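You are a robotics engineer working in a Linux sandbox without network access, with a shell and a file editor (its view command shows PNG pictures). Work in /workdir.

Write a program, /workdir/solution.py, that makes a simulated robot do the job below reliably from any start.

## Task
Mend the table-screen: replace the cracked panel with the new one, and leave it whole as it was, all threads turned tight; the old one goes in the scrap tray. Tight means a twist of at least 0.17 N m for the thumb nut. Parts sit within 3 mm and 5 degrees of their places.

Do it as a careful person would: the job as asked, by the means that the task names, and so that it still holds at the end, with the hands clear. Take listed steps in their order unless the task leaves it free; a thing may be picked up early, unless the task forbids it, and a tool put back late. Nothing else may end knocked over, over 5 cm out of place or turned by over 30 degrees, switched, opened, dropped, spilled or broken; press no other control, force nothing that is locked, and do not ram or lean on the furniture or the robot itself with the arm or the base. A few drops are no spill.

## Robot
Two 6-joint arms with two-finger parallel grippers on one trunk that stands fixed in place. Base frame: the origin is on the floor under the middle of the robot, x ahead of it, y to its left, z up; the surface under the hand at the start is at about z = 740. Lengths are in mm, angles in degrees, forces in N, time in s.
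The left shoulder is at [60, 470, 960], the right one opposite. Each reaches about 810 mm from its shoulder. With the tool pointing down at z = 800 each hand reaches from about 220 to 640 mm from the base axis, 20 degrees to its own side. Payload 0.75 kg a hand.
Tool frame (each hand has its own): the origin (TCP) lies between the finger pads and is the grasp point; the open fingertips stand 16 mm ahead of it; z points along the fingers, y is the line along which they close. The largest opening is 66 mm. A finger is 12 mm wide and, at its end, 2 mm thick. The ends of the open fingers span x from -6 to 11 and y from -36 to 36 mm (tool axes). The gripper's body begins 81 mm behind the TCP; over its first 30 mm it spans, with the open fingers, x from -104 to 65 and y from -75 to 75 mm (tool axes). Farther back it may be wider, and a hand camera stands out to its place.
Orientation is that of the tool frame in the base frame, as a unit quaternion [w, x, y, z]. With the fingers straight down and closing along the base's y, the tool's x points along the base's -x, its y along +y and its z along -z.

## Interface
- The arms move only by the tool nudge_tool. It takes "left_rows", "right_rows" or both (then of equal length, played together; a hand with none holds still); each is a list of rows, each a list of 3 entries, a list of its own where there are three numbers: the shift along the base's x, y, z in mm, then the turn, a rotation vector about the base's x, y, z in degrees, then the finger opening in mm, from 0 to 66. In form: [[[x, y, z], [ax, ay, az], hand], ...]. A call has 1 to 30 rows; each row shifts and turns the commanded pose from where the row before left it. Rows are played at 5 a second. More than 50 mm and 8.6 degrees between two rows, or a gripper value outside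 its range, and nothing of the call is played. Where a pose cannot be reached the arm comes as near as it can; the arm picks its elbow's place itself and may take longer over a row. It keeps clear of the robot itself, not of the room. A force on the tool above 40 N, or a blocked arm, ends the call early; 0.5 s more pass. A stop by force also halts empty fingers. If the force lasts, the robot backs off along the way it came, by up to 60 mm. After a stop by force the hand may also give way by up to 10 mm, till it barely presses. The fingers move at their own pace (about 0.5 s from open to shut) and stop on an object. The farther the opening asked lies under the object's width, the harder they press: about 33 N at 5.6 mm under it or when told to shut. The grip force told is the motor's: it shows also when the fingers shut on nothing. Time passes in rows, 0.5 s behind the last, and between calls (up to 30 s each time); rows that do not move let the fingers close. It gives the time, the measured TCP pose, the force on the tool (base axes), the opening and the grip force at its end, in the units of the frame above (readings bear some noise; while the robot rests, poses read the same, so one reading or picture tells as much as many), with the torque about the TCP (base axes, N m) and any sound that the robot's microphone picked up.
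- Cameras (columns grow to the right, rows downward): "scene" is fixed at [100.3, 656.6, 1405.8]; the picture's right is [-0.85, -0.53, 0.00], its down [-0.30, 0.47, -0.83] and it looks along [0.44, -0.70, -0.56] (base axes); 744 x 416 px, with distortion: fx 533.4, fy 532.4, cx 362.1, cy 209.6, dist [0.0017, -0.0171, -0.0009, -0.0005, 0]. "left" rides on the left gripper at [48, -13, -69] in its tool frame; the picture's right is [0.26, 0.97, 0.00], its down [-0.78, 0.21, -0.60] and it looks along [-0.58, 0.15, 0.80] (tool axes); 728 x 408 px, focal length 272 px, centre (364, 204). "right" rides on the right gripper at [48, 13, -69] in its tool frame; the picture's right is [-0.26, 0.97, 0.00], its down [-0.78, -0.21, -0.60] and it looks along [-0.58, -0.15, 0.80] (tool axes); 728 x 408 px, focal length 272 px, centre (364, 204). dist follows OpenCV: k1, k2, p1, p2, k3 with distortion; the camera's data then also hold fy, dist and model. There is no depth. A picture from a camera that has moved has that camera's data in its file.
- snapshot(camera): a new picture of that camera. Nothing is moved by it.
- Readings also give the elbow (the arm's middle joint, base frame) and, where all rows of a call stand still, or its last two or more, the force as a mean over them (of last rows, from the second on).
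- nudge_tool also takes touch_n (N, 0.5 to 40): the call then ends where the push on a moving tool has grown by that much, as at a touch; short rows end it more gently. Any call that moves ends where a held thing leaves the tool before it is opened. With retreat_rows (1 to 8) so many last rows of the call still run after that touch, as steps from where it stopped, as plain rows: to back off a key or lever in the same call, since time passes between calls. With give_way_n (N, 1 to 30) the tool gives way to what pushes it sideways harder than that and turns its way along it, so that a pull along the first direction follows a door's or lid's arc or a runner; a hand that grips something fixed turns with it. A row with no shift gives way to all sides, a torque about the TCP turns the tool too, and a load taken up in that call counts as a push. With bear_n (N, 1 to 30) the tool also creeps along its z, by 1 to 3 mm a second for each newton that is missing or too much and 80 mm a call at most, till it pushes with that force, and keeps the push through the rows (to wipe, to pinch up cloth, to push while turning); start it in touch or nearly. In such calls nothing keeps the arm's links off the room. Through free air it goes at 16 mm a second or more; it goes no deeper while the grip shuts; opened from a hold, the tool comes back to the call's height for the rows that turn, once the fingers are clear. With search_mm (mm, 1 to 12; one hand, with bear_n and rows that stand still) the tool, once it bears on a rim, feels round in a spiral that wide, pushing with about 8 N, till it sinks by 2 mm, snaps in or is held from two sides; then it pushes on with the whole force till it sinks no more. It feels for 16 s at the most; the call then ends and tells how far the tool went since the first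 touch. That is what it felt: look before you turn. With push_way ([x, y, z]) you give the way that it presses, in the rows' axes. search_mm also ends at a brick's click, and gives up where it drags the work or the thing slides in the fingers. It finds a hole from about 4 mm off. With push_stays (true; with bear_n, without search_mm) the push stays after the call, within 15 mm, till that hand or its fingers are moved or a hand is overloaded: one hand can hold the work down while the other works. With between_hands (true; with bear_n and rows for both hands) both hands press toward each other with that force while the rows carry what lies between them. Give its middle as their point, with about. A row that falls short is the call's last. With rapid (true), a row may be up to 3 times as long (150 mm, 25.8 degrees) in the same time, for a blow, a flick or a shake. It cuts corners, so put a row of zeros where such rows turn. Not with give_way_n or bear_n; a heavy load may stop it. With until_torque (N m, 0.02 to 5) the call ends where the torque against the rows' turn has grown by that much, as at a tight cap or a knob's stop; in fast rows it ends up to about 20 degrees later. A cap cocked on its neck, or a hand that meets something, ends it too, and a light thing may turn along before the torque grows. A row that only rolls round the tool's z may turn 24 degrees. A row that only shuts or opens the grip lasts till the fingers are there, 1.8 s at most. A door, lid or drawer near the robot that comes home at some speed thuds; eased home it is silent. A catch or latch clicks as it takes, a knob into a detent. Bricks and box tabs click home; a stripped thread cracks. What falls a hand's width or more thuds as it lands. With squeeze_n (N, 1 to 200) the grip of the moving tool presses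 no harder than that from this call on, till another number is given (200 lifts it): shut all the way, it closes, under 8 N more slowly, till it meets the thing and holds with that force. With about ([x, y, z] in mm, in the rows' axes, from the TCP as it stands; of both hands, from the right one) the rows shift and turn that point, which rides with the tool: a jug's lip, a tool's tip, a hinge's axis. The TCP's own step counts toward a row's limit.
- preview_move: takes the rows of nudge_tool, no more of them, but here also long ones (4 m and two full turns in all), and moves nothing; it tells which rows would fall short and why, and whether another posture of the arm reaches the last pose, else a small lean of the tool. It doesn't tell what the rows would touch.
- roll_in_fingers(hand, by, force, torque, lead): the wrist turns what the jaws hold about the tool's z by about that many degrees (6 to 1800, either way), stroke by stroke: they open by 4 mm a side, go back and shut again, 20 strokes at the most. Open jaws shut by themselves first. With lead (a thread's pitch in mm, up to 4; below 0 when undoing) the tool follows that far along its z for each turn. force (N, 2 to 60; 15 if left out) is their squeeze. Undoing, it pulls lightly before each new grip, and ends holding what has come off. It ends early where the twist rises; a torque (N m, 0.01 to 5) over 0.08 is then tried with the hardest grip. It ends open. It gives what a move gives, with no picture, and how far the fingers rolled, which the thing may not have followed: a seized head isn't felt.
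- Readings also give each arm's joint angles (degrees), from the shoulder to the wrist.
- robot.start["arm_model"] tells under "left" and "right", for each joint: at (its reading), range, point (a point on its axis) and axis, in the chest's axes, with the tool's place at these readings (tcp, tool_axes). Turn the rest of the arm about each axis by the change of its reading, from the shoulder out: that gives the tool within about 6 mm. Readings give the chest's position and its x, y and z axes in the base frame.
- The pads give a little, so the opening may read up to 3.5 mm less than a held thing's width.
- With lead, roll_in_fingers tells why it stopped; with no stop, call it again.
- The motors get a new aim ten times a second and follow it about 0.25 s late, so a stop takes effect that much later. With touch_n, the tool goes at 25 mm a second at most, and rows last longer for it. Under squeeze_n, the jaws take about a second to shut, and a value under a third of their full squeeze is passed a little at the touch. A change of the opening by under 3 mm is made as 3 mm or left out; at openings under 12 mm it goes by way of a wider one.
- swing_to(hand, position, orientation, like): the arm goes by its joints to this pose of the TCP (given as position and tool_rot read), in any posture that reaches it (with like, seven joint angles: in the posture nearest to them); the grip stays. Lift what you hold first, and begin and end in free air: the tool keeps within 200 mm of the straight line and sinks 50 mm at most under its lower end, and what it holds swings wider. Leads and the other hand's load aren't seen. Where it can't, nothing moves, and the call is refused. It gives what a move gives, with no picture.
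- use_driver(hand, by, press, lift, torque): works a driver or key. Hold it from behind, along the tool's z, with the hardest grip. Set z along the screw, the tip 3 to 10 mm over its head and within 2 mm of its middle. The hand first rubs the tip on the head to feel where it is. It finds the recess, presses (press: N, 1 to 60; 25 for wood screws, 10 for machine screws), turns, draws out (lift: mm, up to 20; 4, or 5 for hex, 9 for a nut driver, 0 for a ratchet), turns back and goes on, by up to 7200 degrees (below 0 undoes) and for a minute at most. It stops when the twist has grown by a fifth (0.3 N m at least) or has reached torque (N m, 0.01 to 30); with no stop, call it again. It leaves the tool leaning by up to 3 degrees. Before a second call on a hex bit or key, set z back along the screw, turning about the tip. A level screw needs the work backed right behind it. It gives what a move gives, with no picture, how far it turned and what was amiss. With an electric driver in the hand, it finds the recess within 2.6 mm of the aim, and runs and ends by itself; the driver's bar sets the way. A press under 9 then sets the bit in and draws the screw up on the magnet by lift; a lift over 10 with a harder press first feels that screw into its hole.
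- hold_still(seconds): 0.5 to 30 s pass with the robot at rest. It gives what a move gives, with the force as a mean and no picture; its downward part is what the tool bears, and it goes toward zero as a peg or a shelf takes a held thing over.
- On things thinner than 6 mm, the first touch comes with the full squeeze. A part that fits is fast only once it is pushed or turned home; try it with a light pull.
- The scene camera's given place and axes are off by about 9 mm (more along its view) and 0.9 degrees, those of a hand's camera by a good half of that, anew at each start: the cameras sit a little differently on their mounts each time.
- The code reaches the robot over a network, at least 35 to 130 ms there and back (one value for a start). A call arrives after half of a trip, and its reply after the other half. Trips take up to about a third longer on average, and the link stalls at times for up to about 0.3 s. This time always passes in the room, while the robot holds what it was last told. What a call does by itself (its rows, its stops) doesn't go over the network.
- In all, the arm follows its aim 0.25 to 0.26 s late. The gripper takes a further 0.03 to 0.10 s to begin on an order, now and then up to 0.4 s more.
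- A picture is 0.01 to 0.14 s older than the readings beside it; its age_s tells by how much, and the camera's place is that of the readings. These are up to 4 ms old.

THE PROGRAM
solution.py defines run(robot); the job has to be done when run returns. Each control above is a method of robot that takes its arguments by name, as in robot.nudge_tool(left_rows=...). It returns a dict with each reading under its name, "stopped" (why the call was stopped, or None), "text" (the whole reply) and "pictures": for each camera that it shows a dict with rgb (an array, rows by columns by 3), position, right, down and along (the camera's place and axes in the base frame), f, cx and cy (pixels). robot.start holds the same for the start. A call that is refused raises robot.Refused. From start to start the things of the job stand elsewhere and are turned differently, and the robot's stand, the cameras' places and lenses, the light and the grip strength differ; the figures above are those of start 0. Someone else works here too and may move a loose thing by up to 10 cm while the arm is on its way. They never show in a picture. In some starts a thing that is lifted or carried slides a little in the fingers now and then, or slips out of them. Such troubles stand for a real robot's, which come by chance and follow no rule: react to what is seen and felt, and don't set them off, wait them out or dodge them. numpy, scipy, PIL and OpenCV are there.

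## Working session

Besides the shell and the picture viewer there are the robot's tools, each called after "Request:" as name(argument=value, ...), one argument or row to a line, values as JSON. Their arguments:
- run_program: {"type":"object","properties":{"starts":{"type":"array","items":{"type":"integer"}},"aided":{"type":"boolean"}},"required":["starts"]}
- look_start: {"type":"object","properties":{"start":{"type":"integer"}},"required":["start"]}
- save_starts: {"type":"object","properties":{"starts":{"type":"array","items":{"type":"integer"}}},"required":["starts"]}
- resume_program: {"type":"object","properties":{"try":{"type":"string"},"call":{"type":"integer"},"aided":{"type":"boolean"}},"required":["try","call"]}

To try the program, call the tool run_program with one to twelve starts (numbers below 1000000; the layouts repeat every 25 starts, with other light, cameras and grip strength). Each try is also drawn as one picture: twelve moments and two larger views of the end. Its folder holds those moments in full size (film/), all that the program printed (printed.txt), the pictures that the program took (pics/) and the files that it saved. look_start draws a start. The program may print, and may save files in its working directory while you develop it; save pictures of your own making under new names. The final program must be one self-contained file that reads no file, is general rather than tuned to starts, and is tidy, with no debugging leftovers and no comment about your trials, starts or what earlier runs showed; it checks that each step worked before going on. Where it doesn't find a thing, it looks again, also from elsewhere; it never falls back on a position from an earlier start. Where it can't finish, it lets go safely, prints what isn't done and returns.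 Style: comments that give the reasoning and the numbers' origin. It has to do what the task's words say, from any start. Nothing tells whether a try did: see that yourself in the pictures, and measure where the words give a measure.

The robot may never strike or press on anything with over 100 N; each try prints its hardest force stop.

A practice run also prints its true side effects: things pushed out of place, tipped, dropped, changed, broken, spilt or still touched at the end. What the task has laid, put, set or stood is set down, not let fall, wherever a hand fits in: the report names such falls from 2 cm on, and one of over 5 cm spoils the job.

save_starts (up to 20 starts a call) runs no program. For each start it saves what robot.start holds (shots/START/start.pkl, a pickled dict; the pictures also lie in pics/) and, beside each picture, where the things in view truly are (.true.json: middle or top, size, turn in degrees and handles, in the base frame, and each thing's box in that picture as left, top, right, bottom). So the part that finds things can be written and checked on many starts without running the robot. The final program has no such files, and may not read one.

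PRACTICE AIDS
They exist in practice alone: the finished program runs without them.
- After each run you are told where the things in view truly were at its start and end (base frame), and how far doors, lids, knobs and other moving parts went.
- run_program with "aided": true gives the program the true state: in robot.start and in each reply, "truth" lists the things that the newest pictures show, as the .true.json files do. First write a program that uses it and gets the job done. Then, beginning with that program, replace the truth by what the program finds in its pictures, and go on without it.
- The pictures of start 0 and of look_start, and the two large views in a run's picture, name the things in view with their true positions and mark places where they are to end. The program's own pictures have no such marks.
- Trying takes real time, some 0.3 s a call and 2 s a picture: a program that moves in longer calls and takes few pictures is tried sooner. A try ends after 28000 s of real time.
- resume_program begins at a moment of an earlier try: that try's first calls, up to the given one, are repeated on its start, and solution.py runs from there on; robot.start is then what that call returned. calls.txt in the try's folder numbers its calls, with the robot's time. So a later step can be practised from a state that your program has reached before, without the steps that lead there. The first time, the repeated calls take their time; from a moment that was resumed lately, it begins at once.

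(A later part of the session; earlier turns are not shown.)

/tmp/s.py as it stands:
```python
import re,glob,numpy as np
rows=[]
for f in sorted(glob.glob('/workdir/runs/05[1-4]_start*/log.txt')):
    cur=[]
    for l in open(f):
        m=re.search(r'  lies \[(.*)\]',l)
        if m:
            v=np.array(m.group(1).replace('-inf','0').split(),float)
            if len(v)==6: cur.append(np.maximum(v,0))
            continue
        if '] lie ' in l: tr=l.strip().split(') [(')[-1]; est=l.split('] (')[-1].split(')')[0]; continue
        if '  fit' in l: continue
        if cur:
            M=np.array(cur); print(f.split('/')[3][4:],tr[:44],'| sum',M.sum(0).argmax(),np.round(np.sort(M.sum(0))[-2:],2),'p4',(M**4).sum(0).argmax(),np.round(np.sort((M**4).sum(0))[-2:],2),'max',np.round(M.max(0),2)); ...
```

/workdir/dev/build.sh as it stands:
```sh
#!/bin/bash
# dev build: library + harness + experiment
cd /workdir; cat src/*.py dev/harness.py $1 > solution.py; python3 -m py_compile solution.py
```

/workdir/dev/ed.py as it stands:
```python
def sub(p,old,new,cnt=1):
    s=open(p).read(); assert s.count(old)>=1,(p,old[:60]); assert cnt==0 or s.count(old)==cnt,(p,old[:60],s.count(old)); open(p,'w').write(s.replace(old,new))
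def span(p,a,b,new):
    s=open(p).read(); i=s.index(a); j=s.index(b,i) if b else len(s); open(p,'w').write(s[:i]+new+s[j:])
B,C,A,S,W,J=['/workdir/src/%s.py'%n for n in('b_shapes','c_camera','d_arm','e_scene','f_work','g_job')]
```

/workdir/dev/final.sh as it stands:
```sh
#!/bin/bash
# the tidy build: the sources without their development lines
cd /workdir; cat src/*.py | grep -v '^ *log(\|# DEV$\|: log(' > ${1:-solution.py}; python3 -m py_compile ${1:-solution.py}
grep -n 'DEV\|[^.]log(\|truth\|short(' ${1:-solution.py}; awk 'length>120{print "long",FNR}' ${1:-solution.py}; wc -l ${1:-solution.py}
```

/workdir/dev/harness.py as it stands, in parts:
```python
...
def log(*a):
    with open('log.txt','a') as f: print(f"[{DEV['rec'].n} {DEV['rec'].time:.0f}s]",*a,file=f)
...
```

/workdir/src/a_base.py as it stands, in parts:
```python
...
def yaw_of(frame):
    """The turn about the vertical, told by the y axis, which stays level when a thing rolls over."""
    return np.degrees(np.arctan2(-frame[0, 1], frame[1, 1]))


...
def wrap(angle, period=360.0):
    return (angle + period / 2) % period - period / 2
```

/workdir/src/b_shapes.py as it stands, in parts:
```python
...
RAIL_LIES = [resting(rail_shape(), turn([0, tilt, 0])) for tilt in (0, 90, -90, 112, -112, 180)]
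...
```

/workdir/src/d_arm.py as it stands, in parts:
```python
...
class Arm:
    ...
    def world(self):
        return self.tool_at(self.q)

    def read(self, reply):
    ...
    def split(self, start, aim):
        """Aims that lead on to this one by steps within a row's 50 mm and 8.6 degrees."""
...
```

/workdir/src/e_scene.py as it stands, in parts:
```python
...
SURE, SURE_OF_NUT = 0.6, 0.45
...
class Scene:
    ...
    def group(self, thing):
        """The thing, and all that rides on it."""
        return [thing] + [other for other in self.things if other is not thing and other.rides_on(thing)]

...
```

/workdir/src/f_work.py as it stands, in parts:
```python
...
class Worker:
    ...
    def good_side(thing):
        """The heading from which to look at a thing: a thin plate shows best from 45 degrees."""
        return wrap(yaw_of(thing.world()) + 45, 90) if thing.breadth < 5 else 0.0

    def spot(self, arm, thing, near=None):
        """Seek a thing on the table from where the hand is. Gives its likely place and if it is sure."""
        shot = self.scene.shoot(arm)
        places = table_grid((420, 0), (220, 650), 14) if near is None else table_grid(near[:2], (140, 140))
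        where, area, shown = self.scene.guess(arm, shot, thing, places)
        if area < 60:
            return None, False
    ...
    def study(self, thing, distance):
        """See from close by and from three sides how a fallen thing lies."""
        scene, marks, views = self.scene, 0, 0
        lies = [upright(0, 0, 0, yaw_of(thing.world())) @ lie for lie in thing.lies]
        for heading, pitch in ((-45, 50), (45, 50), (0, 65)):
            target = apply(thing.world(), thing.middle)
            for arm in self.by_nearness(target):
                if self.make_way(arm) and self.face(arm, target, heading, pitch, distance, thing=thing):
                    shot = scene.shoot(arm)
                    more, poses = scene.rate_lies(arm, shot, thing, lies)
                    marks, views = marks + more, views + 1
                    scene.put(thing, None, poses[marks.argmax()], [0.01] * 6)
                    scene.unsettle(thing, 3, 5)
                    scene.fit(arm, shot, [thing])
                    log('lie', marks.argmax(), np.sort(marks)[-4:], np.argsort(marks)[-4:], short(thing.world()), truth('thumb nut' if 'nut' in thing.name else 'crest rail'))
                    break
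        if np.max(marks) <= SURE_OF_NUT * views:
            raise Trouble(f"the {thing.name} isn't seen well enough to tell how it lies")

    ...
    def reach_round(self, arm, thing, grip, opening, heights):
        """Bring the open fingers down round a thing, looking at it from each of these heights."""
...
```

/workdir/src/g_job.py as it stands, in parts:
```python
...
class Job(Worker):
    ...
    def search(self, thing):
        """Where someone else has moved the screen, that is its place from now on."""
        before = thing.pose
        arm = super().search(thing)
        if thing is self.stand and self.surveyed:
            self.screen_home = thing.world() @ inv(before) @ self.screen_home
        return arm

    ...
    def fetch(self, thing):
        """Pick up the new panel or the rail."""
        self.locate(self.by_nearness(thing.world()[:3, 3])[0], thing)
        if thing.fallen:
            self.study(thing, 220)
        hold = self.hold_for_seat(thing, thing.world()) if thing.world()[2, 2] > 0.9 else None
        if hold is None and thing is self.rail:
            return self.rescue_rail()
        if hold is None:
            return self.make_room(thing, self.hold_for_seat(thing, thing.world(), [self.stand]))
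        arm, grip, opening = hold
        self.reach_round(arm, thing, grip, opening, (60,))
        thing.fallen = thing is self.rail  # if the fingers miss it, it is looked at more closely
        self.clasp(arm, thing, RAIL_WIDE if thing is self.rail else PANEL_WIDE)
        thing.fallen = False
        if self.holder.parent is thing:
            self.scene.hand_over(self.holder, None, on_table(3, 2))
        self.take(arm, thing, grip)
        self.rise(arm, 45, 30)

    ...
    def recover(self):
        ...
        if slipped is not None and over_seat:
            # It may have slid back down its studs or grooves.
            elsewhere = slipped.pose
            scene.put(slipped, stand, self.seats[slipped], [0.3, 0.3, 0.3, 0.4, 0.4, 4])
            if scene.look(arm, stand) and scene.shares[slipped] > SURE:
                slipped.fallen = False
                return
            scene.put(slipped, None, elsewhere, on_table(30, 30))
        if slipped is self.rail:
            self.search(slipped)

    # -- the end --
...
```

View /tmp/g.png

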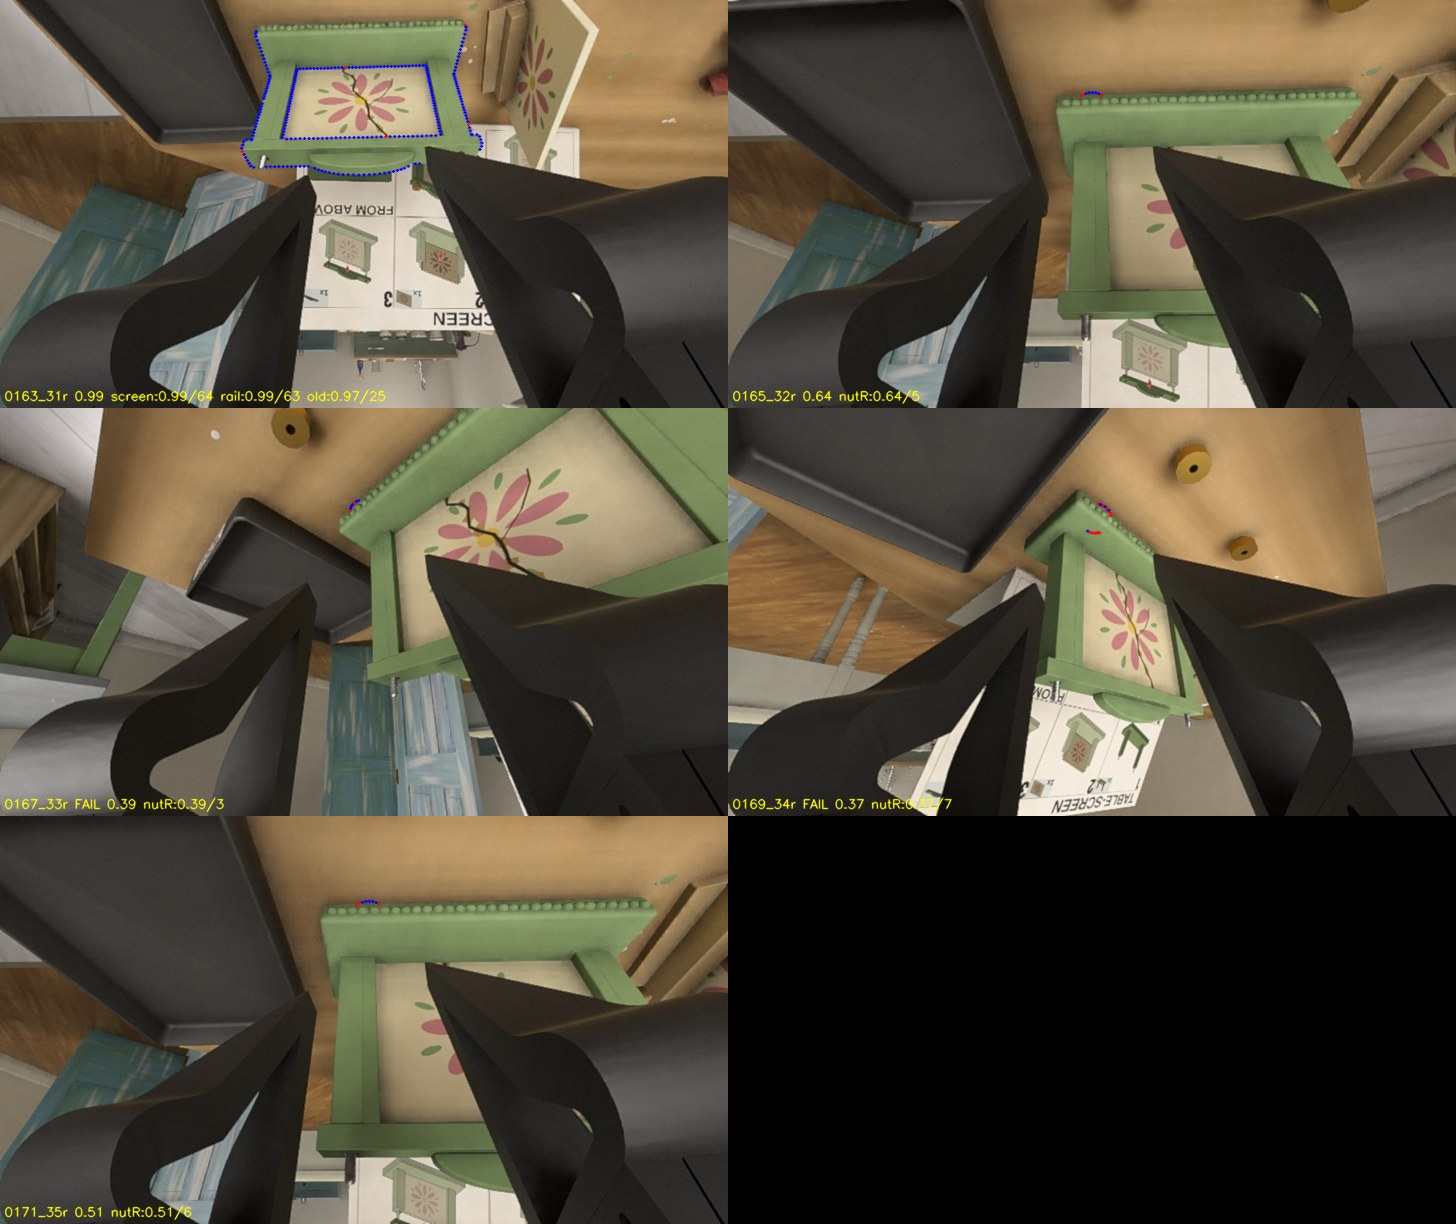

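```bash
cd /workdir; cat > /tmp/s2.py <<'E'
import re,glob,numpy as np
for f in sorted(glob.glob('/workdir/runs/0[345]*_start*/log.txt')):
    cur=[]; txt=open(f).read().replace('\n ',' ')
    for l in txt.split('\n'):
        m=re.search(r'  lies \[([^\]]*)\]',l)
        if m:
            v=np.array(m.group(1).replace('-inf','0').split(),float)
            if len(v)==38: cur.append(np.maximum(v,0))
            continue
        if '] lie ' in l: last=l; continue
        if '  fit' in l: continue
        if cur:
            M=np.array(cur); b=(M**4).sum(0).argmax(); s=np.sort((M**4).mean(0)**.25)
            print(f.split('/')[3],b,M[:,b],np.round(s[-2:],2),last.split('] (')[-1][:20],last.split(') [(')[-1][:90])
            cur=[]
E
python3 /tmp/s2.py
```

```text
040_start16 1 [1.   1.   0.92] [0.96 0.98] [101 270s] lie 1 [2. [101 270s] lie 1 [2.52 2.59 2.6  2.92] [30 32 31  1] [([372.0, 106.0, 747.0], 151.0, 180),
041_start16 16 [0.97 0.99 0.99] [0.97 0.98] [132 389s] lie 16 [2 [132 389s] lie 16 [2.21 2.77 2.93 2.96] [14 17 15 16] [([300.0, -5.0, 752.0], -179.0, 90),
042_start19 0 [0.95 1.   0.94] [0.96 0.96] [115 317s] lie 0 [2. [115 317s] lie 0 [2.72 2.74 2.83 2.89] [28 30 29  0] [([294.0, 143.0, 747.0], 47.0, 0), ([
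042_start20 0 [1.   0.97 1.  ] [0.99 0.99] [117 307s] lie 0 [2. [117 307s] lie 0 [2.71 2.74 2.83 2.97] [28 27 30  0] [([367.0, 57.0, 747.0], -130.0, 0), (
042_start21 0 [1.   0.97 1.  ] [0.96 0.99] [123 353s] lie 0 [2. [123 353s] lie 0 [2.31 2.33 2.43 2.97] [28 29 30  0] [([338.0, 346.0, 747.0], 86.0, 0), ([
042_start22 1 [0.93 0.88 0.8 ] [0.87 0.87] [122 322s] lie 1 [2. [122 322s] lie 1 [2.22 2.22 2.24 2.6 ] [26 21 24  1] [([257.0, 129.0, 747.0], -178.0, 180)
042_start22 1 [0.97 0.8  0.82] [0.82 0.87] [139 393s] lie 1 [2. [139 393s] lie 1 [2.17 2.17 2.28 2.59] [23 25 22  1] [([257.0, 129.0, 747.0], -178.0, 180)
042_start22 1 [1.   0.77 0.88] [0.86 0.9 ] [156 465s] lie 1 [2. [156 465s] lie 1 [2.3  2.3  2.33 2.65] [24 25 21  1] [([257.0, 129.0, 747.0], -178.0, 180)
042_start22 1 [0.92 0.84 0.8 ] [0.84 0.86] [173 534s] lie 1 [2. [173 534s] lie 1 [2.16 2.18 2.29 2.56] [29 26 21  1] [([257.0, 129.0, 747.0], -178.0, 180)
042_start22 1 [1.   0.88 0.82] [0.87 0.91] [190 605s] lie 1 [2. [190 605s] lie 1 [2.31 2.34 2.4  2.71] [23 21 25  1] [([257.0, 129.0, 747.0], -178.0, 180)
042_start22 1 [0.88 0.92 0.88] [0.88 0.89] [207 676s] lie 1 [2. [207 676s] lie 1 [2.31 2.34 2.42 2.68] [27 34 25  1] [([257.0, 129.0, 747.0], -178.0, 180)
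044_start1 0 [1.32 1.29 1.37] [1.01 1.33] [192 541s] lie 0 [2. [192 541s] lie 0 [2.74 2.74 3.   3.97] [28 32  1  0] [([381.0, 409.0, 747.0], 28.0, 0), ([
044_start1 0 [1.31 1.28 1.34] [1.   1.31] [206 629s] lie 0 [2. [206 629s] lie 0 [2.74 2.77 2.97 3.93] [28 32  1  0] [([381.0, 409.0, 747.0], 28.0, 0), ([
044_start1 0 [1.35 1.28 1.34] [1.01 1.32] [220 702s] lie 0 [2. [220 702s] lie 0 [2.76 2.77 3.01 3.97] [32 28  1  0] [([381.0, 409.0, 747.0], 28.0, 0), ([
044_start1 0 [1.31 1.28 1.33] [1.01 1.31] [234 777s] lie 0 [2. [234 777s] lie 0 [2.77 2.77 3.01 3.92] [28 27  1  0] [([381.0, 409.0, 747.0], 28.0, 0), ([
044_start1 0 [1.33 1.32 1.36] [1.01 1.34] [248 849s] lie 0 [2. [248 849s] lie 0 [2.75 2.83 3.01 4.01] [28 32  1  0] [([381.0, 409.0, 747.0], 28.0, 0), ([
044_start1 0 [1.35 1.32 1.31] [0.99 1.33] [262 920s] lie 0 [2. [262 920s] lie 0 [2.71 2.79 2.96 3.98] [27 32  1  0] [([381.0, 409.0, 747.0], 28.0, 0), ([
044_start2 0 [1.35 1.37 1.32] [1.07 1.35] [348 923s] lie 0 [2. [348 923s] lie 0 [2.91 2.91 3.2  4.05] [29 28  1  0] [([291.0, 160.0, 747.0], -156.0, 0), 
044_start20 6 [0.89 1.1  0.94] [0.93 0.99] [121 342s] lie 6 [2. [121 342s] lie 6 [2.19 2.76 2.81 2.92] [16  8  7  6] [([376.0, 130.0, 752.0], -172.0, 90),
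044_start20 7 [0.92 0.98 0.99] [0.91 0.96] [135 416s] lie 7 [2. [135 416s] lie 7 [2.09 2.66 2.71 2.88] [1 6 8 7] [([376.0, 130.0, 752.0], -172.0, 90), ([4
044_start20 7 [1.   0.95 0.98] [0.92 0.98] [149 491s] lie 7 [2. [149 491s] lie 7 [2.   2.66 2.77 2.93] [1 6 8 7] [([376.0, 130.0, 752.0], -172.0, 90), ([4
044_start20 6 [0.95 1.05 0.86] [0.94 0.96] [163 575s] lie 6 [2. [163 575s] lie 6 [2.03 2.8  2.81 2.87] [16  8  7  6] [([376.0, 130.0, 752.0], -172.0, 90),
044_start20 7 [0.92 0.91 0.97] [0.93 0.93] [177 652s] lie 7 [1. [177 652s] lie 7 [1.97 2.62 2.77 2.81] [16  8  6  7] [([376.0, 130.0, 752.0], -172.0, 90),
044_start20 6 [0.94 1.06 0.85] [0.94 0.96] [191 735s] lie 6 [2. [191 735s] lie 6 [2.   2.76 2.82 2.85] [17  7  8  6] [([376.0, 130.0, 752.0], -172.0, 90),
044_start22 0 [1.03 1.3  1.35] [1.   1.25] [129 364s] lie 0 [2. [129 364s] lie 0 [2.5  2.51 2.98 3.67] [30 28  1  0] [([390.0, 187.0, 747.0], -73.0, 0), (
044_start22 0 [1.37 1.32 1.37] [1.09 1.35] [143 450s] lie 0 [2. [143 450s] lie 0 [2.61 2.69 3.24 4.06] [31 30  1  0] [([390.0, 187.0, 747.0], -73.0, 0), (
044_start22 0 [1.13 1.36 1.35] [1.04 1.29] [157 533s] lie 0 [2. [157 533s] lie 0 [2.64 2.67 3.11 3.84] [28 30  1  0] [([390.0, 187.0, 747.0], -73.0, 0), (
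044_start22 0 [1.17 1.37 1.29] [1.02 1.28] [171 623s] lie 0 [2. [171 623s] lie 0 [2.59 2.63 3.07 3.83] [30 29  1  0] [([390.0, 187.0, 747.0], -73.0, 0), (
044_start22 0 [1.22 1.35 1.3 ] [1.06 1.29] [185 706s] lie 0 [2. [185 706s] lie 0 [2.64 2.69 3.16 3.87] [29 30  1  0] [([390.0, 187.0, 747.0], -73.0, 0), (
044_start22 0 [1.13 1.37 1.29] [1.02 1.27] [199 792s] lie 0 [2. [199 792s] lie 0 [2.6  2.67 3.06 3.78] [30 29  1  0] [([390.0, 187.0, 747.0], -73.0, 0), (
044_start23 0 [1.34 1.37 1.32] [1.02 1.34] [381 993s] lie 0 [2. [381 993s] lie 0 [2.65 2.68 3.05 4.04] [28 30  1  0] [([437.0, 51.0, 903.0], -121.0, 0), (
045_start101 0 [1.35 1.36 1.33] [1.03 1.35] [211 590s] lie 0 [2. [211 590s] lie 0 [2.52 2.6  3.09 4.03] [28 27  1  0] [([374.0, 295.0, 750.0], 14.0, 50), (
045_start103 0 [1.37 1.37 1.37] [1.05 1.37] [201 490s] lie 0 [2. [201 490s] lie 0 [2.64 2.7  3.1  4.12] [29 30  1  0] [([331.0, 26.0, 747.0], 132.0, 0), ([
045_start120 0 [1.34 1.34 1.33] [0.99 1.34] [101 276s] lie 0 [2. [101 276s] lie 0 [2.69 2.74 2.98 4.01] [31 30  1  0] [([401.0, 67.0, 767.0], -39.0, 0), ([
045_start122 0 [1.33 1.3  1.37] [1.09 1.33] [127 342s] lie 0 [2. [127 342s] lie 0 [2.77 2.77 3.26 4.  ] [29 30  1  0] [([306.0, 123.0, 747.0], 149.0, 0), (
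054_start170 32 [0.23 0.67 0.58] [0.51 0.57] 409.1,-80.1,740.0|0. [332.0, 47.0, 747.0], 151.0, 0), ([324.0, -72.0, 747.0], 56.0, 0)]
```

```bash
cd /workdir; cat > /tmp/e.py <<'E'
exec(open('/workdir/dev/ed.py').read())
sub(W,'''        """The heading from which to look at a thing: a thin plate shows best from 45 degrees."""
        return wrap(yaw_of(thing.world()) + 45, 90) if thing.breadth < 5 else 0.0
''','''        """The heading from which to look at a thing: a thin plate shows best from 45 degrees.

        A fallen rail isn't looked at from its end, where the crest's end may pass for the bar's.
        """
        yaw = wrap(yaw_of(thing.world()), 90)
        if thing.fallen and thing.lies is RAIL_LIES:
            return yaw - np.clip(yaw, -45, 45)
        return wrap(yaw + 45, 90) if thing.breadth < 5 else 0.0
''')
sub(W,'''                    marks, views = marks + more, views + 1
''','''                    # A shaded face may spoil a view, so one close fit counts more than several loose ones.
                    marks, views = marks + more ** 4, views + 1
''')
sub(W,'''        if np.max(marks) <= SURE_OF_NUT * views:
''','''        if np.max(marks) <= SURE ** 4 * views:
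            self.search(thing)
''')
sub(J,'''        self.reach_round(arm, thing, grip, opening, (60,))
        thing.fallen = thing is self.rail  # if the fingers miss it, it is looked at more closely
''','''        thing.fallen = thing is self.rail  # if anything is amiss now, it is looked at more closely
        self.reach_round(arm, thing, grip, opening, (60,))
''')
sub(J,'''        if slipped is self.rail:
            self.search(slipped)
''','''        if slipped is not None and slipped.fallen:
            self.search(slipped)
''')
E
python3 /tmp/e.py; sed -n 1,89p src/a_base.py; cat src/d_arm.py
```

```text
"""Mend the table-screen: nuts off, rail off, cracked panel out, new panel in, rail on, nuts tight.

The arms' readings are off by several degrees, while the panel has about 1 mm of play in its
grooves. So everything is steered by the hand cameras: the outlines of the known shapes are fitted
to each picture, and one Kalman filter turns the fits into the poses of the things and the errors
of the arms. Each step is chosen from where the parts are, so after a slip, or when someone has
moved a part, the program looks again and goes on from there.
"""
from contextlib import suppress
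from functools import lru_cache
from itertools import product

import cv2
import numpy as np
from scipy.ndimage import map_coordinates
from scipy.spatial.transform import Rotation

# Lengths are in mm and angles in degrees. A pose is a 4 x 4 matrix. A twist is a small change
# of pose: three turns, then three shifts.
RAD = np.pi / 180
UP = np.array([0.0, 0.0, 1.0])
DOWN = np.diag([-1.0, 1.0, -1.0])  # fingers straight down, closing along the base's y
inv = np.linalg.inv
norm = np.linalg.norm


class Trouble(Exception):
    """A step that did not work; the text says what was seen or felt."""


def turn(vector):
    return Rotation.from_rotvec(vector, degrees=True).as_matrix()


def turn_of(matrix):
    return Rotation.from_matrix(matrix).as_rotvec(degrees=True)


def pose(place=(0, 0, 0), axes=None):
    out = np.eye(4)
    out[:3, 3] = place
    if axes is not None:
        out[:3, :3] = axes
    return out


def upright(x, y, z, yaw):
    return pose((x, y, z), turn(UP * yaw))


def yaw_of(frame):
    """The turn about the vertical, told by the y axis, which stays level when a thing rolls over."""
    return np.degrees(np.arctan2(-frame[0, 1], frame[1, 1]))


def tilt_of(frame):
    return np.degrees(np.arccos(min(1.0, abs(frame[2, 2]))))


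def shifted(frame, by):
    return pose(by) @ frame


def apply(frame, points):
    return np.asarray(points, float) @ frame[:3, :3].T + frame[:3, 3]


def between(start, end):
    """The twist from one pose to another, in base axes, about the poses' own origin."""
    return np.r_[turn_of(end[:3, :3] @ start[:3, :3].T), end[:3, 3] - start[:3, 3]]


def twisted(frame, twist):
    """The pose after a twist that is given in its own axes."""
    return frame @ pose(twist[3:], turn(twist[:3]))


def carry(frame):
    """The matrix that restates a twist in the frame's own axes as one of its parent frame."""
    out = np.zeros((6, 6))
    out[:3, :3] = out[3:, 3:] = frame[:3, :3]
    out[3:, :3] = np.cross(frame[:3, 3], frame[:3, :3].T).T * RAD
    return out


def wrap(angle, period=360.0):
    return (angle + period / 2) % period - period / 2


# ---------------------------------------------------------------------------------------------
# Arms
# ---------------------------------------------------------------------------------------------
JOINTS = [0, 1, 3, 4, 5, 6]  # of the seven that are read; the third is fixed
# From shoulder to wrist is 606 mm with the elbow straight. The last 13 mm take 24 degrees of
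# the elbow, where the arm is no longer to be steered finely.
REACH = 593.0


class Friction:
    """How far each joint stops short of its aim: a sag by its load, and friction against its way.

    The lag is the sum of five terms, each with a factor that a Kalman filter learns: the load,
    the way, the way times the load, and two more that hold only near the present posture.
    """
    HALF = np.array([0.17, 0.75, 0.4, 0.2, 0.2, 0.22])  # usual friction, in degrees of lag

    def __init__(self):
        self.factors = np.zeros((6, 5))
        self.factors[:, 1] = self.HALF
        self.factors[1:3, 0] = 0.6
        self.cov = np.array([np.diag(np.square(half * np.array([1, 0.4, 0.3, 0.3, 0.1]))) for half in self.HALF])

    @staticmethod
    def terms(load, way):
        return np.c_[load, way, way * np.abs(load), np.ones(6), way]

    def lag(self, load, way):
        return (self.terms(load, way) * self.factors).sum(1)

    def forget(self, travel):
        """What holds near one posture fades over some 20 degrees of travel."""
        kept = np.exp(-travel / 20)
        fade = np.array([1, 1, 1, kept, kept])
        self.factors *= fade
        self.cov *= np.outer(fade, fade)
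        self.cov += (1.01 - kept ** 2) * self.HALF[:, None, None] ** 2 * np.diag([0, 0, 0, 0.2, 0.1]) ** 2

    def learn(self, load, way, lag, moved):
        terms = self.terms(load, way)
        miss = np.clip(lag - self.lag(load, way), -1, 1)
        for j in np.flatnonzero(way):
            if abs(moved[j]) < 0.01:
                miss[j] += 0.15 * way[j] * self.HALF[j]  # it has not moved: the friction is still higher
            gain = self.cov[j] @ terms[j] / (terms[j] @ self.cov[j] @ terms[j] + 0.1 ** 2)
            self.factors[j] += gain * miss[j]
            self.cov[j] -= np.outer(gain, terms[j] @ self.cov[j])


class Arm:
    """One arm. Joint readings are off by constant offsets, which the Scene learns from pictures.

    Each joint also stops short of its aim by its friction, up to a degree (8 mm at the hand).
    The arm keeps track of its aim and of that lag both ways, and aims beyond by just as much.
    """

    def __init__(self, robot, name):
        start = robot.start
        model = start["arm_model"][name]
        chest = pose(start["chest position"], np.array(start["chest axes"]).T)
        self.robot, self.name = robot, name
        self.side = 1 if name == "left" else -1
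        self.axes = np.array(model["axis"])[JOINTS] @ chest[:3, :3].T
        self.axes /= norm(self.axes, axis=1)[:, None]
        self.pivots = apply(chest, np.array(model["point"])[JOINTS])
        self.at = np.array(model["at"])[JOINTS]
        self.limits = np.array(model["range"])[JOINTS]
        self.rest = chest @ pose(model["tcp"], Rotation.from_matrix(np.array(model["tool_axes"]).T).as_matrix())
        self.shoulder = self.pivots[1]
        self.hand_length = norm(self.rest[:3, 3] - self.pivots[4])
        self.spin = np.sign(self.axes[5] @ self.rest[:3, 2])  # the last joint's way about the tool's z
        self.offsets = np.zeros(6)
        self.slack = np.eye(4)  # what the offsets leave unexplained at this posture
        self.travel = 0.0       # joint travel since the last picture
        self.missed = []        # postures of which it fell short, as it keeps clear of the robot itself
        self.read(start)
        self.camera = Camera(start["pictures"][name], self.world())
        self.first_shot = start["pictures"][name]["rgb"], self.width, self.world()
        self.opening = 66.0
        self.friction = Friction()
        self.aim, self.command = self.q.copy(), self.forward(self.q)[0]

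    # -- geometry --

    def forward(self, q):
        """The tool's pose at these joint angles, and its twist for a degree of each joint."""
        frame, axes, pivots = np.eye(4), [], []
        for axis, pivot, spin in zip(self.axes, self.pivots, turn(self.axes * (q - self.at)[:, None])):
            axes.append(frame[:3, :3] @ axis)
            pivots.append(frame[:3, :3] @ pivot + frame[:3, 3])
            frame = frame @ pose(pivot - spin @ pivot, spin)
        tool = frame @ self.rest
        return tool, np.r_[np.array(axes).T, np.cross(axes, tool[:3, 3] - np.array(pivots)).T * RAD]

    def stretch(self, tool):
        return norm(tool[:3, 3] - self.hand_length * tool[:3, 2] - self.shoulder)

    def solve(self, tool, seed):
        """The joint angles nearest to the seed that give this pose, or None."""
        if self.stretch(tool) > REACH + 10:
            return None
        q = np.array(seed, float)
        scale = np.array([4, 4, 4, 1, 1, 1.0])
        for _ in range(60):
            now, slopes = self.forward(q)
            miss = between(now, tool) * scale
            if norm(miss) < 0.01:
                return q
            slopes = slopes * scale[:, None]
            step = np.linalg.solve(slopes.T @ slopes + 0.01 * np.eye(6), slopes.T @ miss)
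            q += step * min(1, 15 / np.abs(step).max())
        return None

    def posture(self, tool, seed=None):
        """Joint readings that put the tool truly there, clear of the joints' limits, or None."""
        if seed is None:
            # Elbow up and wrist bent down, with the waist turned to the wrist.
            wrist = tool[:3, 3] - self.hand_length * tool[:3, 2] - self.shoulder
            waist = np.degrees(np.arctan2(wrist[1], wrist[0])) * self.axes[0, 2]
            seed = [waist, 20, 70, 0, 80, 0]
            seed[5] = np.clip(between(self.forward(seed)[0], tool)[:3] @ tool[:3, 2] * self.spin, -150, 150)
        q = self.solve(tool @ inv(self.slack), seed + self.offsets)
        if q is None:
            return None
        q -= self.offsets
        if abs(q[5]) > 180:
            q[5] = wrap(q[5])
        inside = (q > self.limits[:, 0] + 2).all() and (q < self.limits[:, 1] - 2).all()
        return q if inside and sum(np.abs(q - missed).max() < 8 for missed in self.missed) < 2 else None

    def reaches(self, tool):
        """If there is a posture for this pose, and the robot lets the hand so near to its platform."""
        q = self.posture(tool)
        return q is not None and (apply(self.forward(q)[0], GUARDED)[:, ::2] > (180, 842)).any(1).all()

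    def tool_at(self, q):
        return self.forward(q + self.offsets)[0] @ self.slack

    def world(self):
        return self.tool_at(self.q)

    def read(self, reply):
        def get(key):
            return np.array(reply[self.name + "_" + key], float)
        # Angles are told to 0.1 degree, the place to 0.1 mm: together they are finer than either.
        told = pose(get("position"), Rotation.from_quat(np.roll(get("tool_rot"), -1)).as_matrix())
        q = get("joint angles")[JOINTS]
        tool, slopes = self.forward(q)
        weight = np.array([0.25, 0.25, 0.25, 0.1, 0.1, 0.1])
        q += np.linalg.solve(slopes.T @ (slopes * weight[:, None]) + np.eye(6),
                             slopes.T @ (weight * between(tool, told)))
        if hasattr(self, "q"):
            self.travel += norm((q - self.q) * [1, 1, 1, 1, 1, 0.3])
        self.q = q
        self.width, self.squeeze = float(get("grip_width")), float(get("grasp_force"))
        self.twist = float(get("torque") @ told[:3, 2])

    # -- motion --

    def loads(self, q):
        """Gravity's torque on each joint, as a share of about the most that it can be."""
        tool, slopes = self.forward(q)
        sink = slopes[5] / RAD + np.cross(slopes[:3].T, -0.6 * self.hand_length * tool[:3, 2])[:, 2]
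        return sink / [530, 530, 300, 80, 80, 80]

    def row_to(self, aim, opening):
        """The row that takes the command to this aim. The robot rounds shifts to 0.1 mm."""
        step = between(self.command, self.forward(aim)[0])
        shift, spin = np.round(step[3:], 1), np.round(step[:3], 2)
        self.command = pose(self.command[:3, 3] + shift, turn(spin) @ self.command[:3, :3])
        self.aim, self.opening = np.array(aim), opening
        return [shift.tolist(), spin.tolist(), float(opening)]

    def send(self, aims, opening=None, **options):
        """Play joint aims, one a row."""
        opening = self.opening if opening is None else opening
        aims = [part for last, aim in zip([self.aim] + aims, aims) for part in self.split(last, aim)]
        for k in range(0, len(aims), 30):
            rows = [self.row_to(aim, opening) for aim in aims[k:k + 30]]
            reply = self.robot.nudge_tool(**{self.name + "_rows": rows}, **options)
            self.read(reply)
            if reply["stopped"]:
                # A stop leaves the robot's aim unknown; a swing to where the arm is sets it anew.
                self.swing(self.at_ease())
                raise Trouble(f"the {self.name} arm was {reply['stopped']}")

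    def swing(self, q):
        """Go to these joint readings by swing_to, which makes the robot's aim known."""
        told = self.forward(q)[0]
        quaternion = np.roll(Rotation.from_matrix(told[:3, :3]).as_quat(), 1)
        self.read(self.robot.swing_to(hand=self.name, position=told[:3, 3].tolist(),
                                      orientation=quaternion.tolist(), like=np.insert(q, 2, 0).tolist()))
        self.aim, self.command = np.array(q), told

    def follow(self, path, learn=True, ease=True):
        """Go through these joint readings, one a row. Then ease the joints, or else keep pushing."""
        before = self.q.copy()
        steps = np.diff([before] + list(path), axis=0)
        # A joint that has under 0.04 degrees to go (0.3 mm at the hand) is left alone.
        live = np.abs(np.array(path) - before).max(0) > 0.04
        way, aims = np.zeros(6), []
        for k, q in enumerate(path):
            ahead = steps[k:k + 2].sum(0)
            way = np.where(live & (np.abs(ahead) > 0.003), np.sign(ahead), way)
            lag = self.friction.lag(self.loads(q), way)
            if k == 0 and len(path) > 1:
                aims.append(before + lag)  # the first row only takes up the friction
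            aims.append(q + lag)
        pull, load = aims[-1], self.loads(path[-1])
        aims += [pull, path[-1] + self.friction.lag(load, 0 * way) if ease else pull]
        self.send(aims)
        if np.abs(self.q - path[-1]).max() > 6:
            self.missed.append(path[-1])
            self.swing(self.at_ease())
            raise Trouble(f"the {self.name} arm fell short")
        self.friction.forget(norm(self.q - before))
        if learn:
            self.friction.learn(load, way, pull - self.q, self.q - before)

    def split(self, start, aim):
        """Aims that lead on to this one by steps within a row's 50 mm and 8.6 degrees."""
        step = between(self.forward(start)[0], self.forward(aim)[0])
        only_rolls = norm((aim - start)[:5]) < 1e-6
        if norm(step[:3]) < (23.5 if only_rolls else 8.5) and norm(step[3:]) < 49:
            return [aim]
        middle = (start + aim) / 2
        return self.split(start, middle) + self.split(middle, aim)

    @staticmethod
    def paced(count):
        """Fractions of the way for so many full rows, with a gentle start and end."""
        pace = np.array([1.0] if count <= 1 else [0.5] + [1.0] * (count - 1) + [0.5, 0.2])
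        return np.cumsum(pace) / pace.sum()

    def straight(self, start, goal, speed):
        """The tool's poses, one a row, on a straight line (speed in mm/s)."""
        step = between(start, goal)
        count = int(np.ceil(5 * max(norm(step[3:]) / speed, norm(step[:3]) / 30)))
        return [pose(start[:3, 3] + part * step[3:], turn(part * step[:3]) @ start[:3, :3])
                for part in self.paced(count)]

    def trace(self, tools, q):
        """The postures that lead on from this one through these poses without a jump, or None."""
        path = [q]
        for tool in tools:
            path.append(self.posture(tool, path[-1]))
            if path[-1] is None or np.abs(path[-1] - path[-2]).max() > 60:
                return None
        return path[1:]

    def smooth(self, stops):
        """If straight lines through these poses keep well off the joints' limits and a straight wrist."""
        q = self.posture(stops[0])
        tools = [tool for start, goal in zip(stops, stops[1:]) for tool in self.straight(start, goal, 150)]
        path = None if q is None else self.trace(tools, q)
        return path is not None and all(q[4] > 20 and (np.abs(q - self.limits.T) > 8).all() for q in path)

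    def line(self, goal, speed=100.0, **manner):
        path = self.trace(self.straight(self.world(), goal, speed), self.q)
        if path is None:
            raise Trouble(f"the {self.name} arm can't reach {np.round(goal[:3, 3])}")
        self.follow(path, **manner)

    def touch_down(self, goal, beyond):
        """Lower the tool by short steps toward a pose till it is held up. False if it sinks this far past.

        Friction hides a light touch from the force reading, but the soft arm simply stays behind.
        Friction alone may hold a step up too, so a stall well above the goal has to come twice.
        """
        # Near its shoulder the arm is stiffer, and the steps are shorter.
        step, stalls = min(5, norm((goal[:3, 3] - self.shoulder)[:2]) / 80), 0
        while True:
            height = self.world()[2, 3] - goal[2, 3]
            if height < -beyond or stalls > (height > 2):
                return height >= -beyond
            self.line(shifted(goal, UP * (height - step * (1 + 0.4 * stalls))), 25, learn=False)
            stalls = stalls + 1 if self.world()[2, 3] - goal[2, 3] > height - 0.3 * step else 0

    def joint_path(self, start, stop, speed=200.0):
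        """Rows from one posture to another by the joints, which keeps them inside their limits."""
        here = self.tool_at(start)
        step = between(here, self.tool_at(stop))
        rows = max(5 * norm(step[3:]) / speed, norm(step[:3]) / 7.5, np.abs(stop - start).max() / 7.5)
        path = []
        for part in self.paced(int(np.ceil(rows))):
            q = start + (stop - start) * part
            # Where the hand doesn't turn, it is mostly close to something, and goes straight.
            straight = None if norm(step[:3]) > 1 else self.posture(shifted(here, part * step[3:]), q)
            path.append(q if straight is None else straight)
        return path

    def settle(self, goal, within=0.8, tries=3):
        """Correct till the tool is at the goal. Returns how far off it stays.

        A small move ends about 1 mm from its aim, by chance, so it is simply made again.
        """
        for k in range(tries + 1):
            miss = between(self.world(), goal)
            off = max(norm(miss[3:] * [1, 1, 0.6]), 1.2 * norm(miss[:3]))
            if off < within or k == tries:
                return off
            self.line(goal, 30)

    def at_ease(self):
        """The aim at which the joints stay where they are, and push on nothing."""
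        return self.q + self.friction.lag(self.loads(self.q), np.zeros(6))

    def relax(self):
        self.send([self.at_ease()])

    def grip(self, opening, force=None):
        self.send([self.aim], opening, **({} if force is None else {"squeeze_n": force}))

    def roll(self, to):
        """Turn the last joint alone, so that friction holds the rest of the arm where it is."""
        start, by = self.aim.copy(), to - self.aim[5]
        count = max(1, int(np.ceil(abs(by) / 23)))
        self.send([start + [0, 0, 0, 0, 0, by * (k + 1) / count] for k in range(count)])
```

```bash
cd /workdir; cat > /tmp/e.py <<'E'
exec(open('/workdir/dev/ed.py').read())
sub(W,"        yaw = wrap(yaw_of(thing.world()), 90)\n","        yaw = wrap(yaw_of(thing.world()), 180)\n")
E
python3 /tmp/e.py; ls runs/054_start170/ck_15*; echo /workdir/runs/054_start170/ck_157t.pkl > dev/resume.txt; echo lift_rail > dev/stop.txt; dev/build.sh dev/e7.py; grep -n "^157\|^ *157" runs/054_start170/calls.txt | cut -c1-200; sed -n 155,160p runs/054_start170/calls.txt | cut -c1-200; grep -n "def restore" -A14 dev/harness.py
```

```text
runs/054_start170/ck_155.pkl
runs/054_start170/ck_157.pkl
runs/054_start170/ck_157t.pkl
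157:157 374.5 s swing_to
155 366.9 s snapshot
156 373.7 s nudge_tool
157 374.5 s swing_to
158 375.4 s nudge_tool
159 376.2 s nudge_tool
160 377.1 s nudge_tool
52:def restore(robot,path):
53-    class U(pickle.Unpickler):
54-        def find_class(s,m,n): return globals()[n] if n in globals() and not m.startswith(('numpy','scipy','builtins')) else super().find_class(m,n)
55-    obj=U(open(path,'rb')).load(); rec=getattr(obj,'scene',obj).robot
56-    if robot is not None: rec.r=robot; rec.start=robot.start; rec.Refused=robot.Refused; rec.truth=robot.start.get('truth')
57-    if hasattr(obj,'nuts') and not hasattr(obj.stand,'fallen'):
58-        for t in obj.scene.things: t.fallen=False; t.shelves=[obj.stand,obj.holder] if t in obj.nuts else []
59-    obj.__dict__.setdefault('put_off',set())
60-    for t in obj.scene.things: t.lies=NUT_LIES if t in obj.nuts else RAIL_LIES if t is obj.rail else ()
61-    for a in getattr(obj,'arms',[]): a.__dict__.setdefault('missed',[])
62-    if hasattr(obj,'leaflet'): obj.leaflet.shape=leaflet_shape()
63-    DEV['rec']=rec; return obj
64-def register():
65-    import types
66-    m=sys.modules['solmod']=types.ModuleType('solmod')
```

Request:
resume_program(
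  try="054_start170",
  call=157,
  aided=true,
)

```text
start 170: the program ran to its end; ended at 484 s after 34 calls; force stops 0; side effects: none; picture: runs/055_start170/film.png
truly, at the start (base frame, mm): new panel middle [429.0, 172.0, 807.0], turned 15.0 degrees; crest rail middle [440.0, -5.0, 894.0], turned -90.0 degrees; thumb nut middle [440.0, 83.0, 899.0], turned -90.0 degrees; thumb nut middle [440.0, -93.0, 899.0], turned -90.0 degrees; cracked panel middle [440.0, -5.0, 819.0], turned -90.0 degrees; scrap tray top [437.0, -230.0, 744.0], turned -88.0 degrees; scrap tray middle [437.0, -230.0, 755.0], turned -88.0 degrees; slotted holder middle [429.0, 172.0, 755.0], turned 15.0 degrees; table screen stand middle [440.0, -5.0, 822.0], turned -90.0 degrees; table screen leaflet middle [634.0, 106.0, 873.0], turned -93.0 degrees
truly, at the end (base frame, mm): new panel middle [429.0, 172.0, 807.0], turned 15.0 degrees; crest rail middle [443.0, -5.0, 894.0], turned -89.0 degrees; thumb nut middle [332.0, 47.0, 747.0], turned 151.0 degrees; thumb nut middle [321.0, -70.0, 747.0], turned 64.0 degrees; cracked panel middle [442.0, -5.0, 819.0], turned -89.0 degrees; scrap tray top [437.0, -230.0, 744.0], turned -88.0 degrees; table screen stand middle [442.0, -5.0, 822.0], turned -89.0 degrees; scrap tray middle [437.0, -230.0, 755.0], turned -88.0 degrees; slotted holder middle [429.0, 172.0, 755.0], turned 15.0 degrees; table screen leaflet middle [634.0, 106.0, 873.0], turned -93.0 degrees; red t-shirt middle [383.0, 500.0, 770.0], its own corners (two of the hem, then the upper outer ends) [[306.0, 521.0, 742.0], [372.0, 471.0, 745.0], [371.0, 414.0, 741.0], [328.0, 589.0, 741.0]], the middle of its top edge [482.0, 475.0, 749.0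], 18% lying open
stopped
```

```bash
cd /workdir; cut -c1-200 runs/055_start170/log.txt | grep -v "  lies\|^ " | tail -n 32
```

```text
[157 374s] CHECKPOINT 157
[157 374s] STEP recover
[163 386s]   fit r 0.99 screen:0.99/63 rail:1.00/64 old:0.97/25 s1.6 screen(439.2,-2.0,740.3|0.1 0.3 1.4)
[165 392s]   fit r 1.00 nutR:1.00/19 s0.4 nutR(325.1,-69.2,755.0|0.4 -180.0 -0.0)
[165 392s] CHECKPOINT 165
[165 392s] STEP fetch_nut right thumb nut
[167 396s]   fit r 1.00 nutR:1.00/18 s0.5 nutR(325.7,-69.3,755.1|0.4 180.0 -0.0)
[169 401s]   fit r 1.00 nutR:1.00/25 s0.2 nutR(322.9,-69.2,740.1|-0.0 0.0 -0.9)
[169 401s] lie 0 [0.83 0.88 1.29 3.49] [26 27  1  0] (322.9,-69.2,740.1|-0.0 0.0 -0.9) [([332.0, 47.0, 747.0], 151.0, 0), ([324.0, -72.0, 747.0], 56.0, 0)]
[171 420s]   fit r 1.00 nutR:1.00/25 s0.1 nutR(323.6,-69.7,740.1|-0.0 -0.0 -1.0)
[171 420s] lie 0 [1.47 1.48 2.44 7.06] [27 31  1  0] (323.6,-69.7,740.1|-0.0 -0.0 -1.0) [([332.0, 47.0, 747.0], 151.0, 0), ([324.0, -72.0, 747.0], 56.0, 0)]
[173 437s]   fit r 0.97 nutR:0.97/25 s0.1 nutR(323.3,-69.7,740.1|0.0 -0.0 -0.0)
[173 437s] lie 0 [1.8  1.85 3.85 9.83] [31 30  1  0] (323.3,-69.7,740.1|0.0 -0.0 -0.0) [([332.0, 47.0, 747.0], 151.0, 0), ([324.0, -72.0, 747.0], 56.0, 0)]
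[173 437s] grip right 44 (323.3,-69.7,759.1|-127.3 127.3 0.0) off 1.2074182697257333e-06
[176 456s]   fit r 0.89 nutR:0.89/34 s0.4 nutR(323.6,-69.6,740.1|0.0 -0.0 -0.3)
[178 459s]   fit r 0.98 nutR:0.98/37 s0.5 nutR(323.6,-69.4,740.2|0.0 -0.0 -1.1)
[181 466s] CHECKPOINT 181
[181 466s] STEP park right
[181 466s] park at (320.0,-70.0,740.0|0.0 0.0 90.0)
[187 480s] touch at (320.2,-69.5,739.8|0.0 -0.1 89.8)
[191 484s]   fit r 0.89 nutR:0.89/33 s0.8 nutR(320.3,-68.1,740.1|-0.0 -0.0 89.8)
[191 484s] EST screen(439.5,-2.0,739.9|0.1 0.3 1.4) nutL(331.0,48.9,740.0|0.0 -0.0 -180.0) nutR(320.3,-68.1,740.1|-0.0 -0.0 89.8) new(427.0,174.2,748.0|-0.0 -0.0 106.3) tray(441.8,-226.3,739.9|-0.0 0.
```

```bash
cd /workdir; : > dev/stop.txt; dev/final.sh; cp solution.py dev/final_056.py; rm -rf dev/src_056; cp -r src dev/src_056; df -h /workdir | tail -1
```

```text
2479 solution.py
/dev/vda        252G   16G   66G  20% /
```

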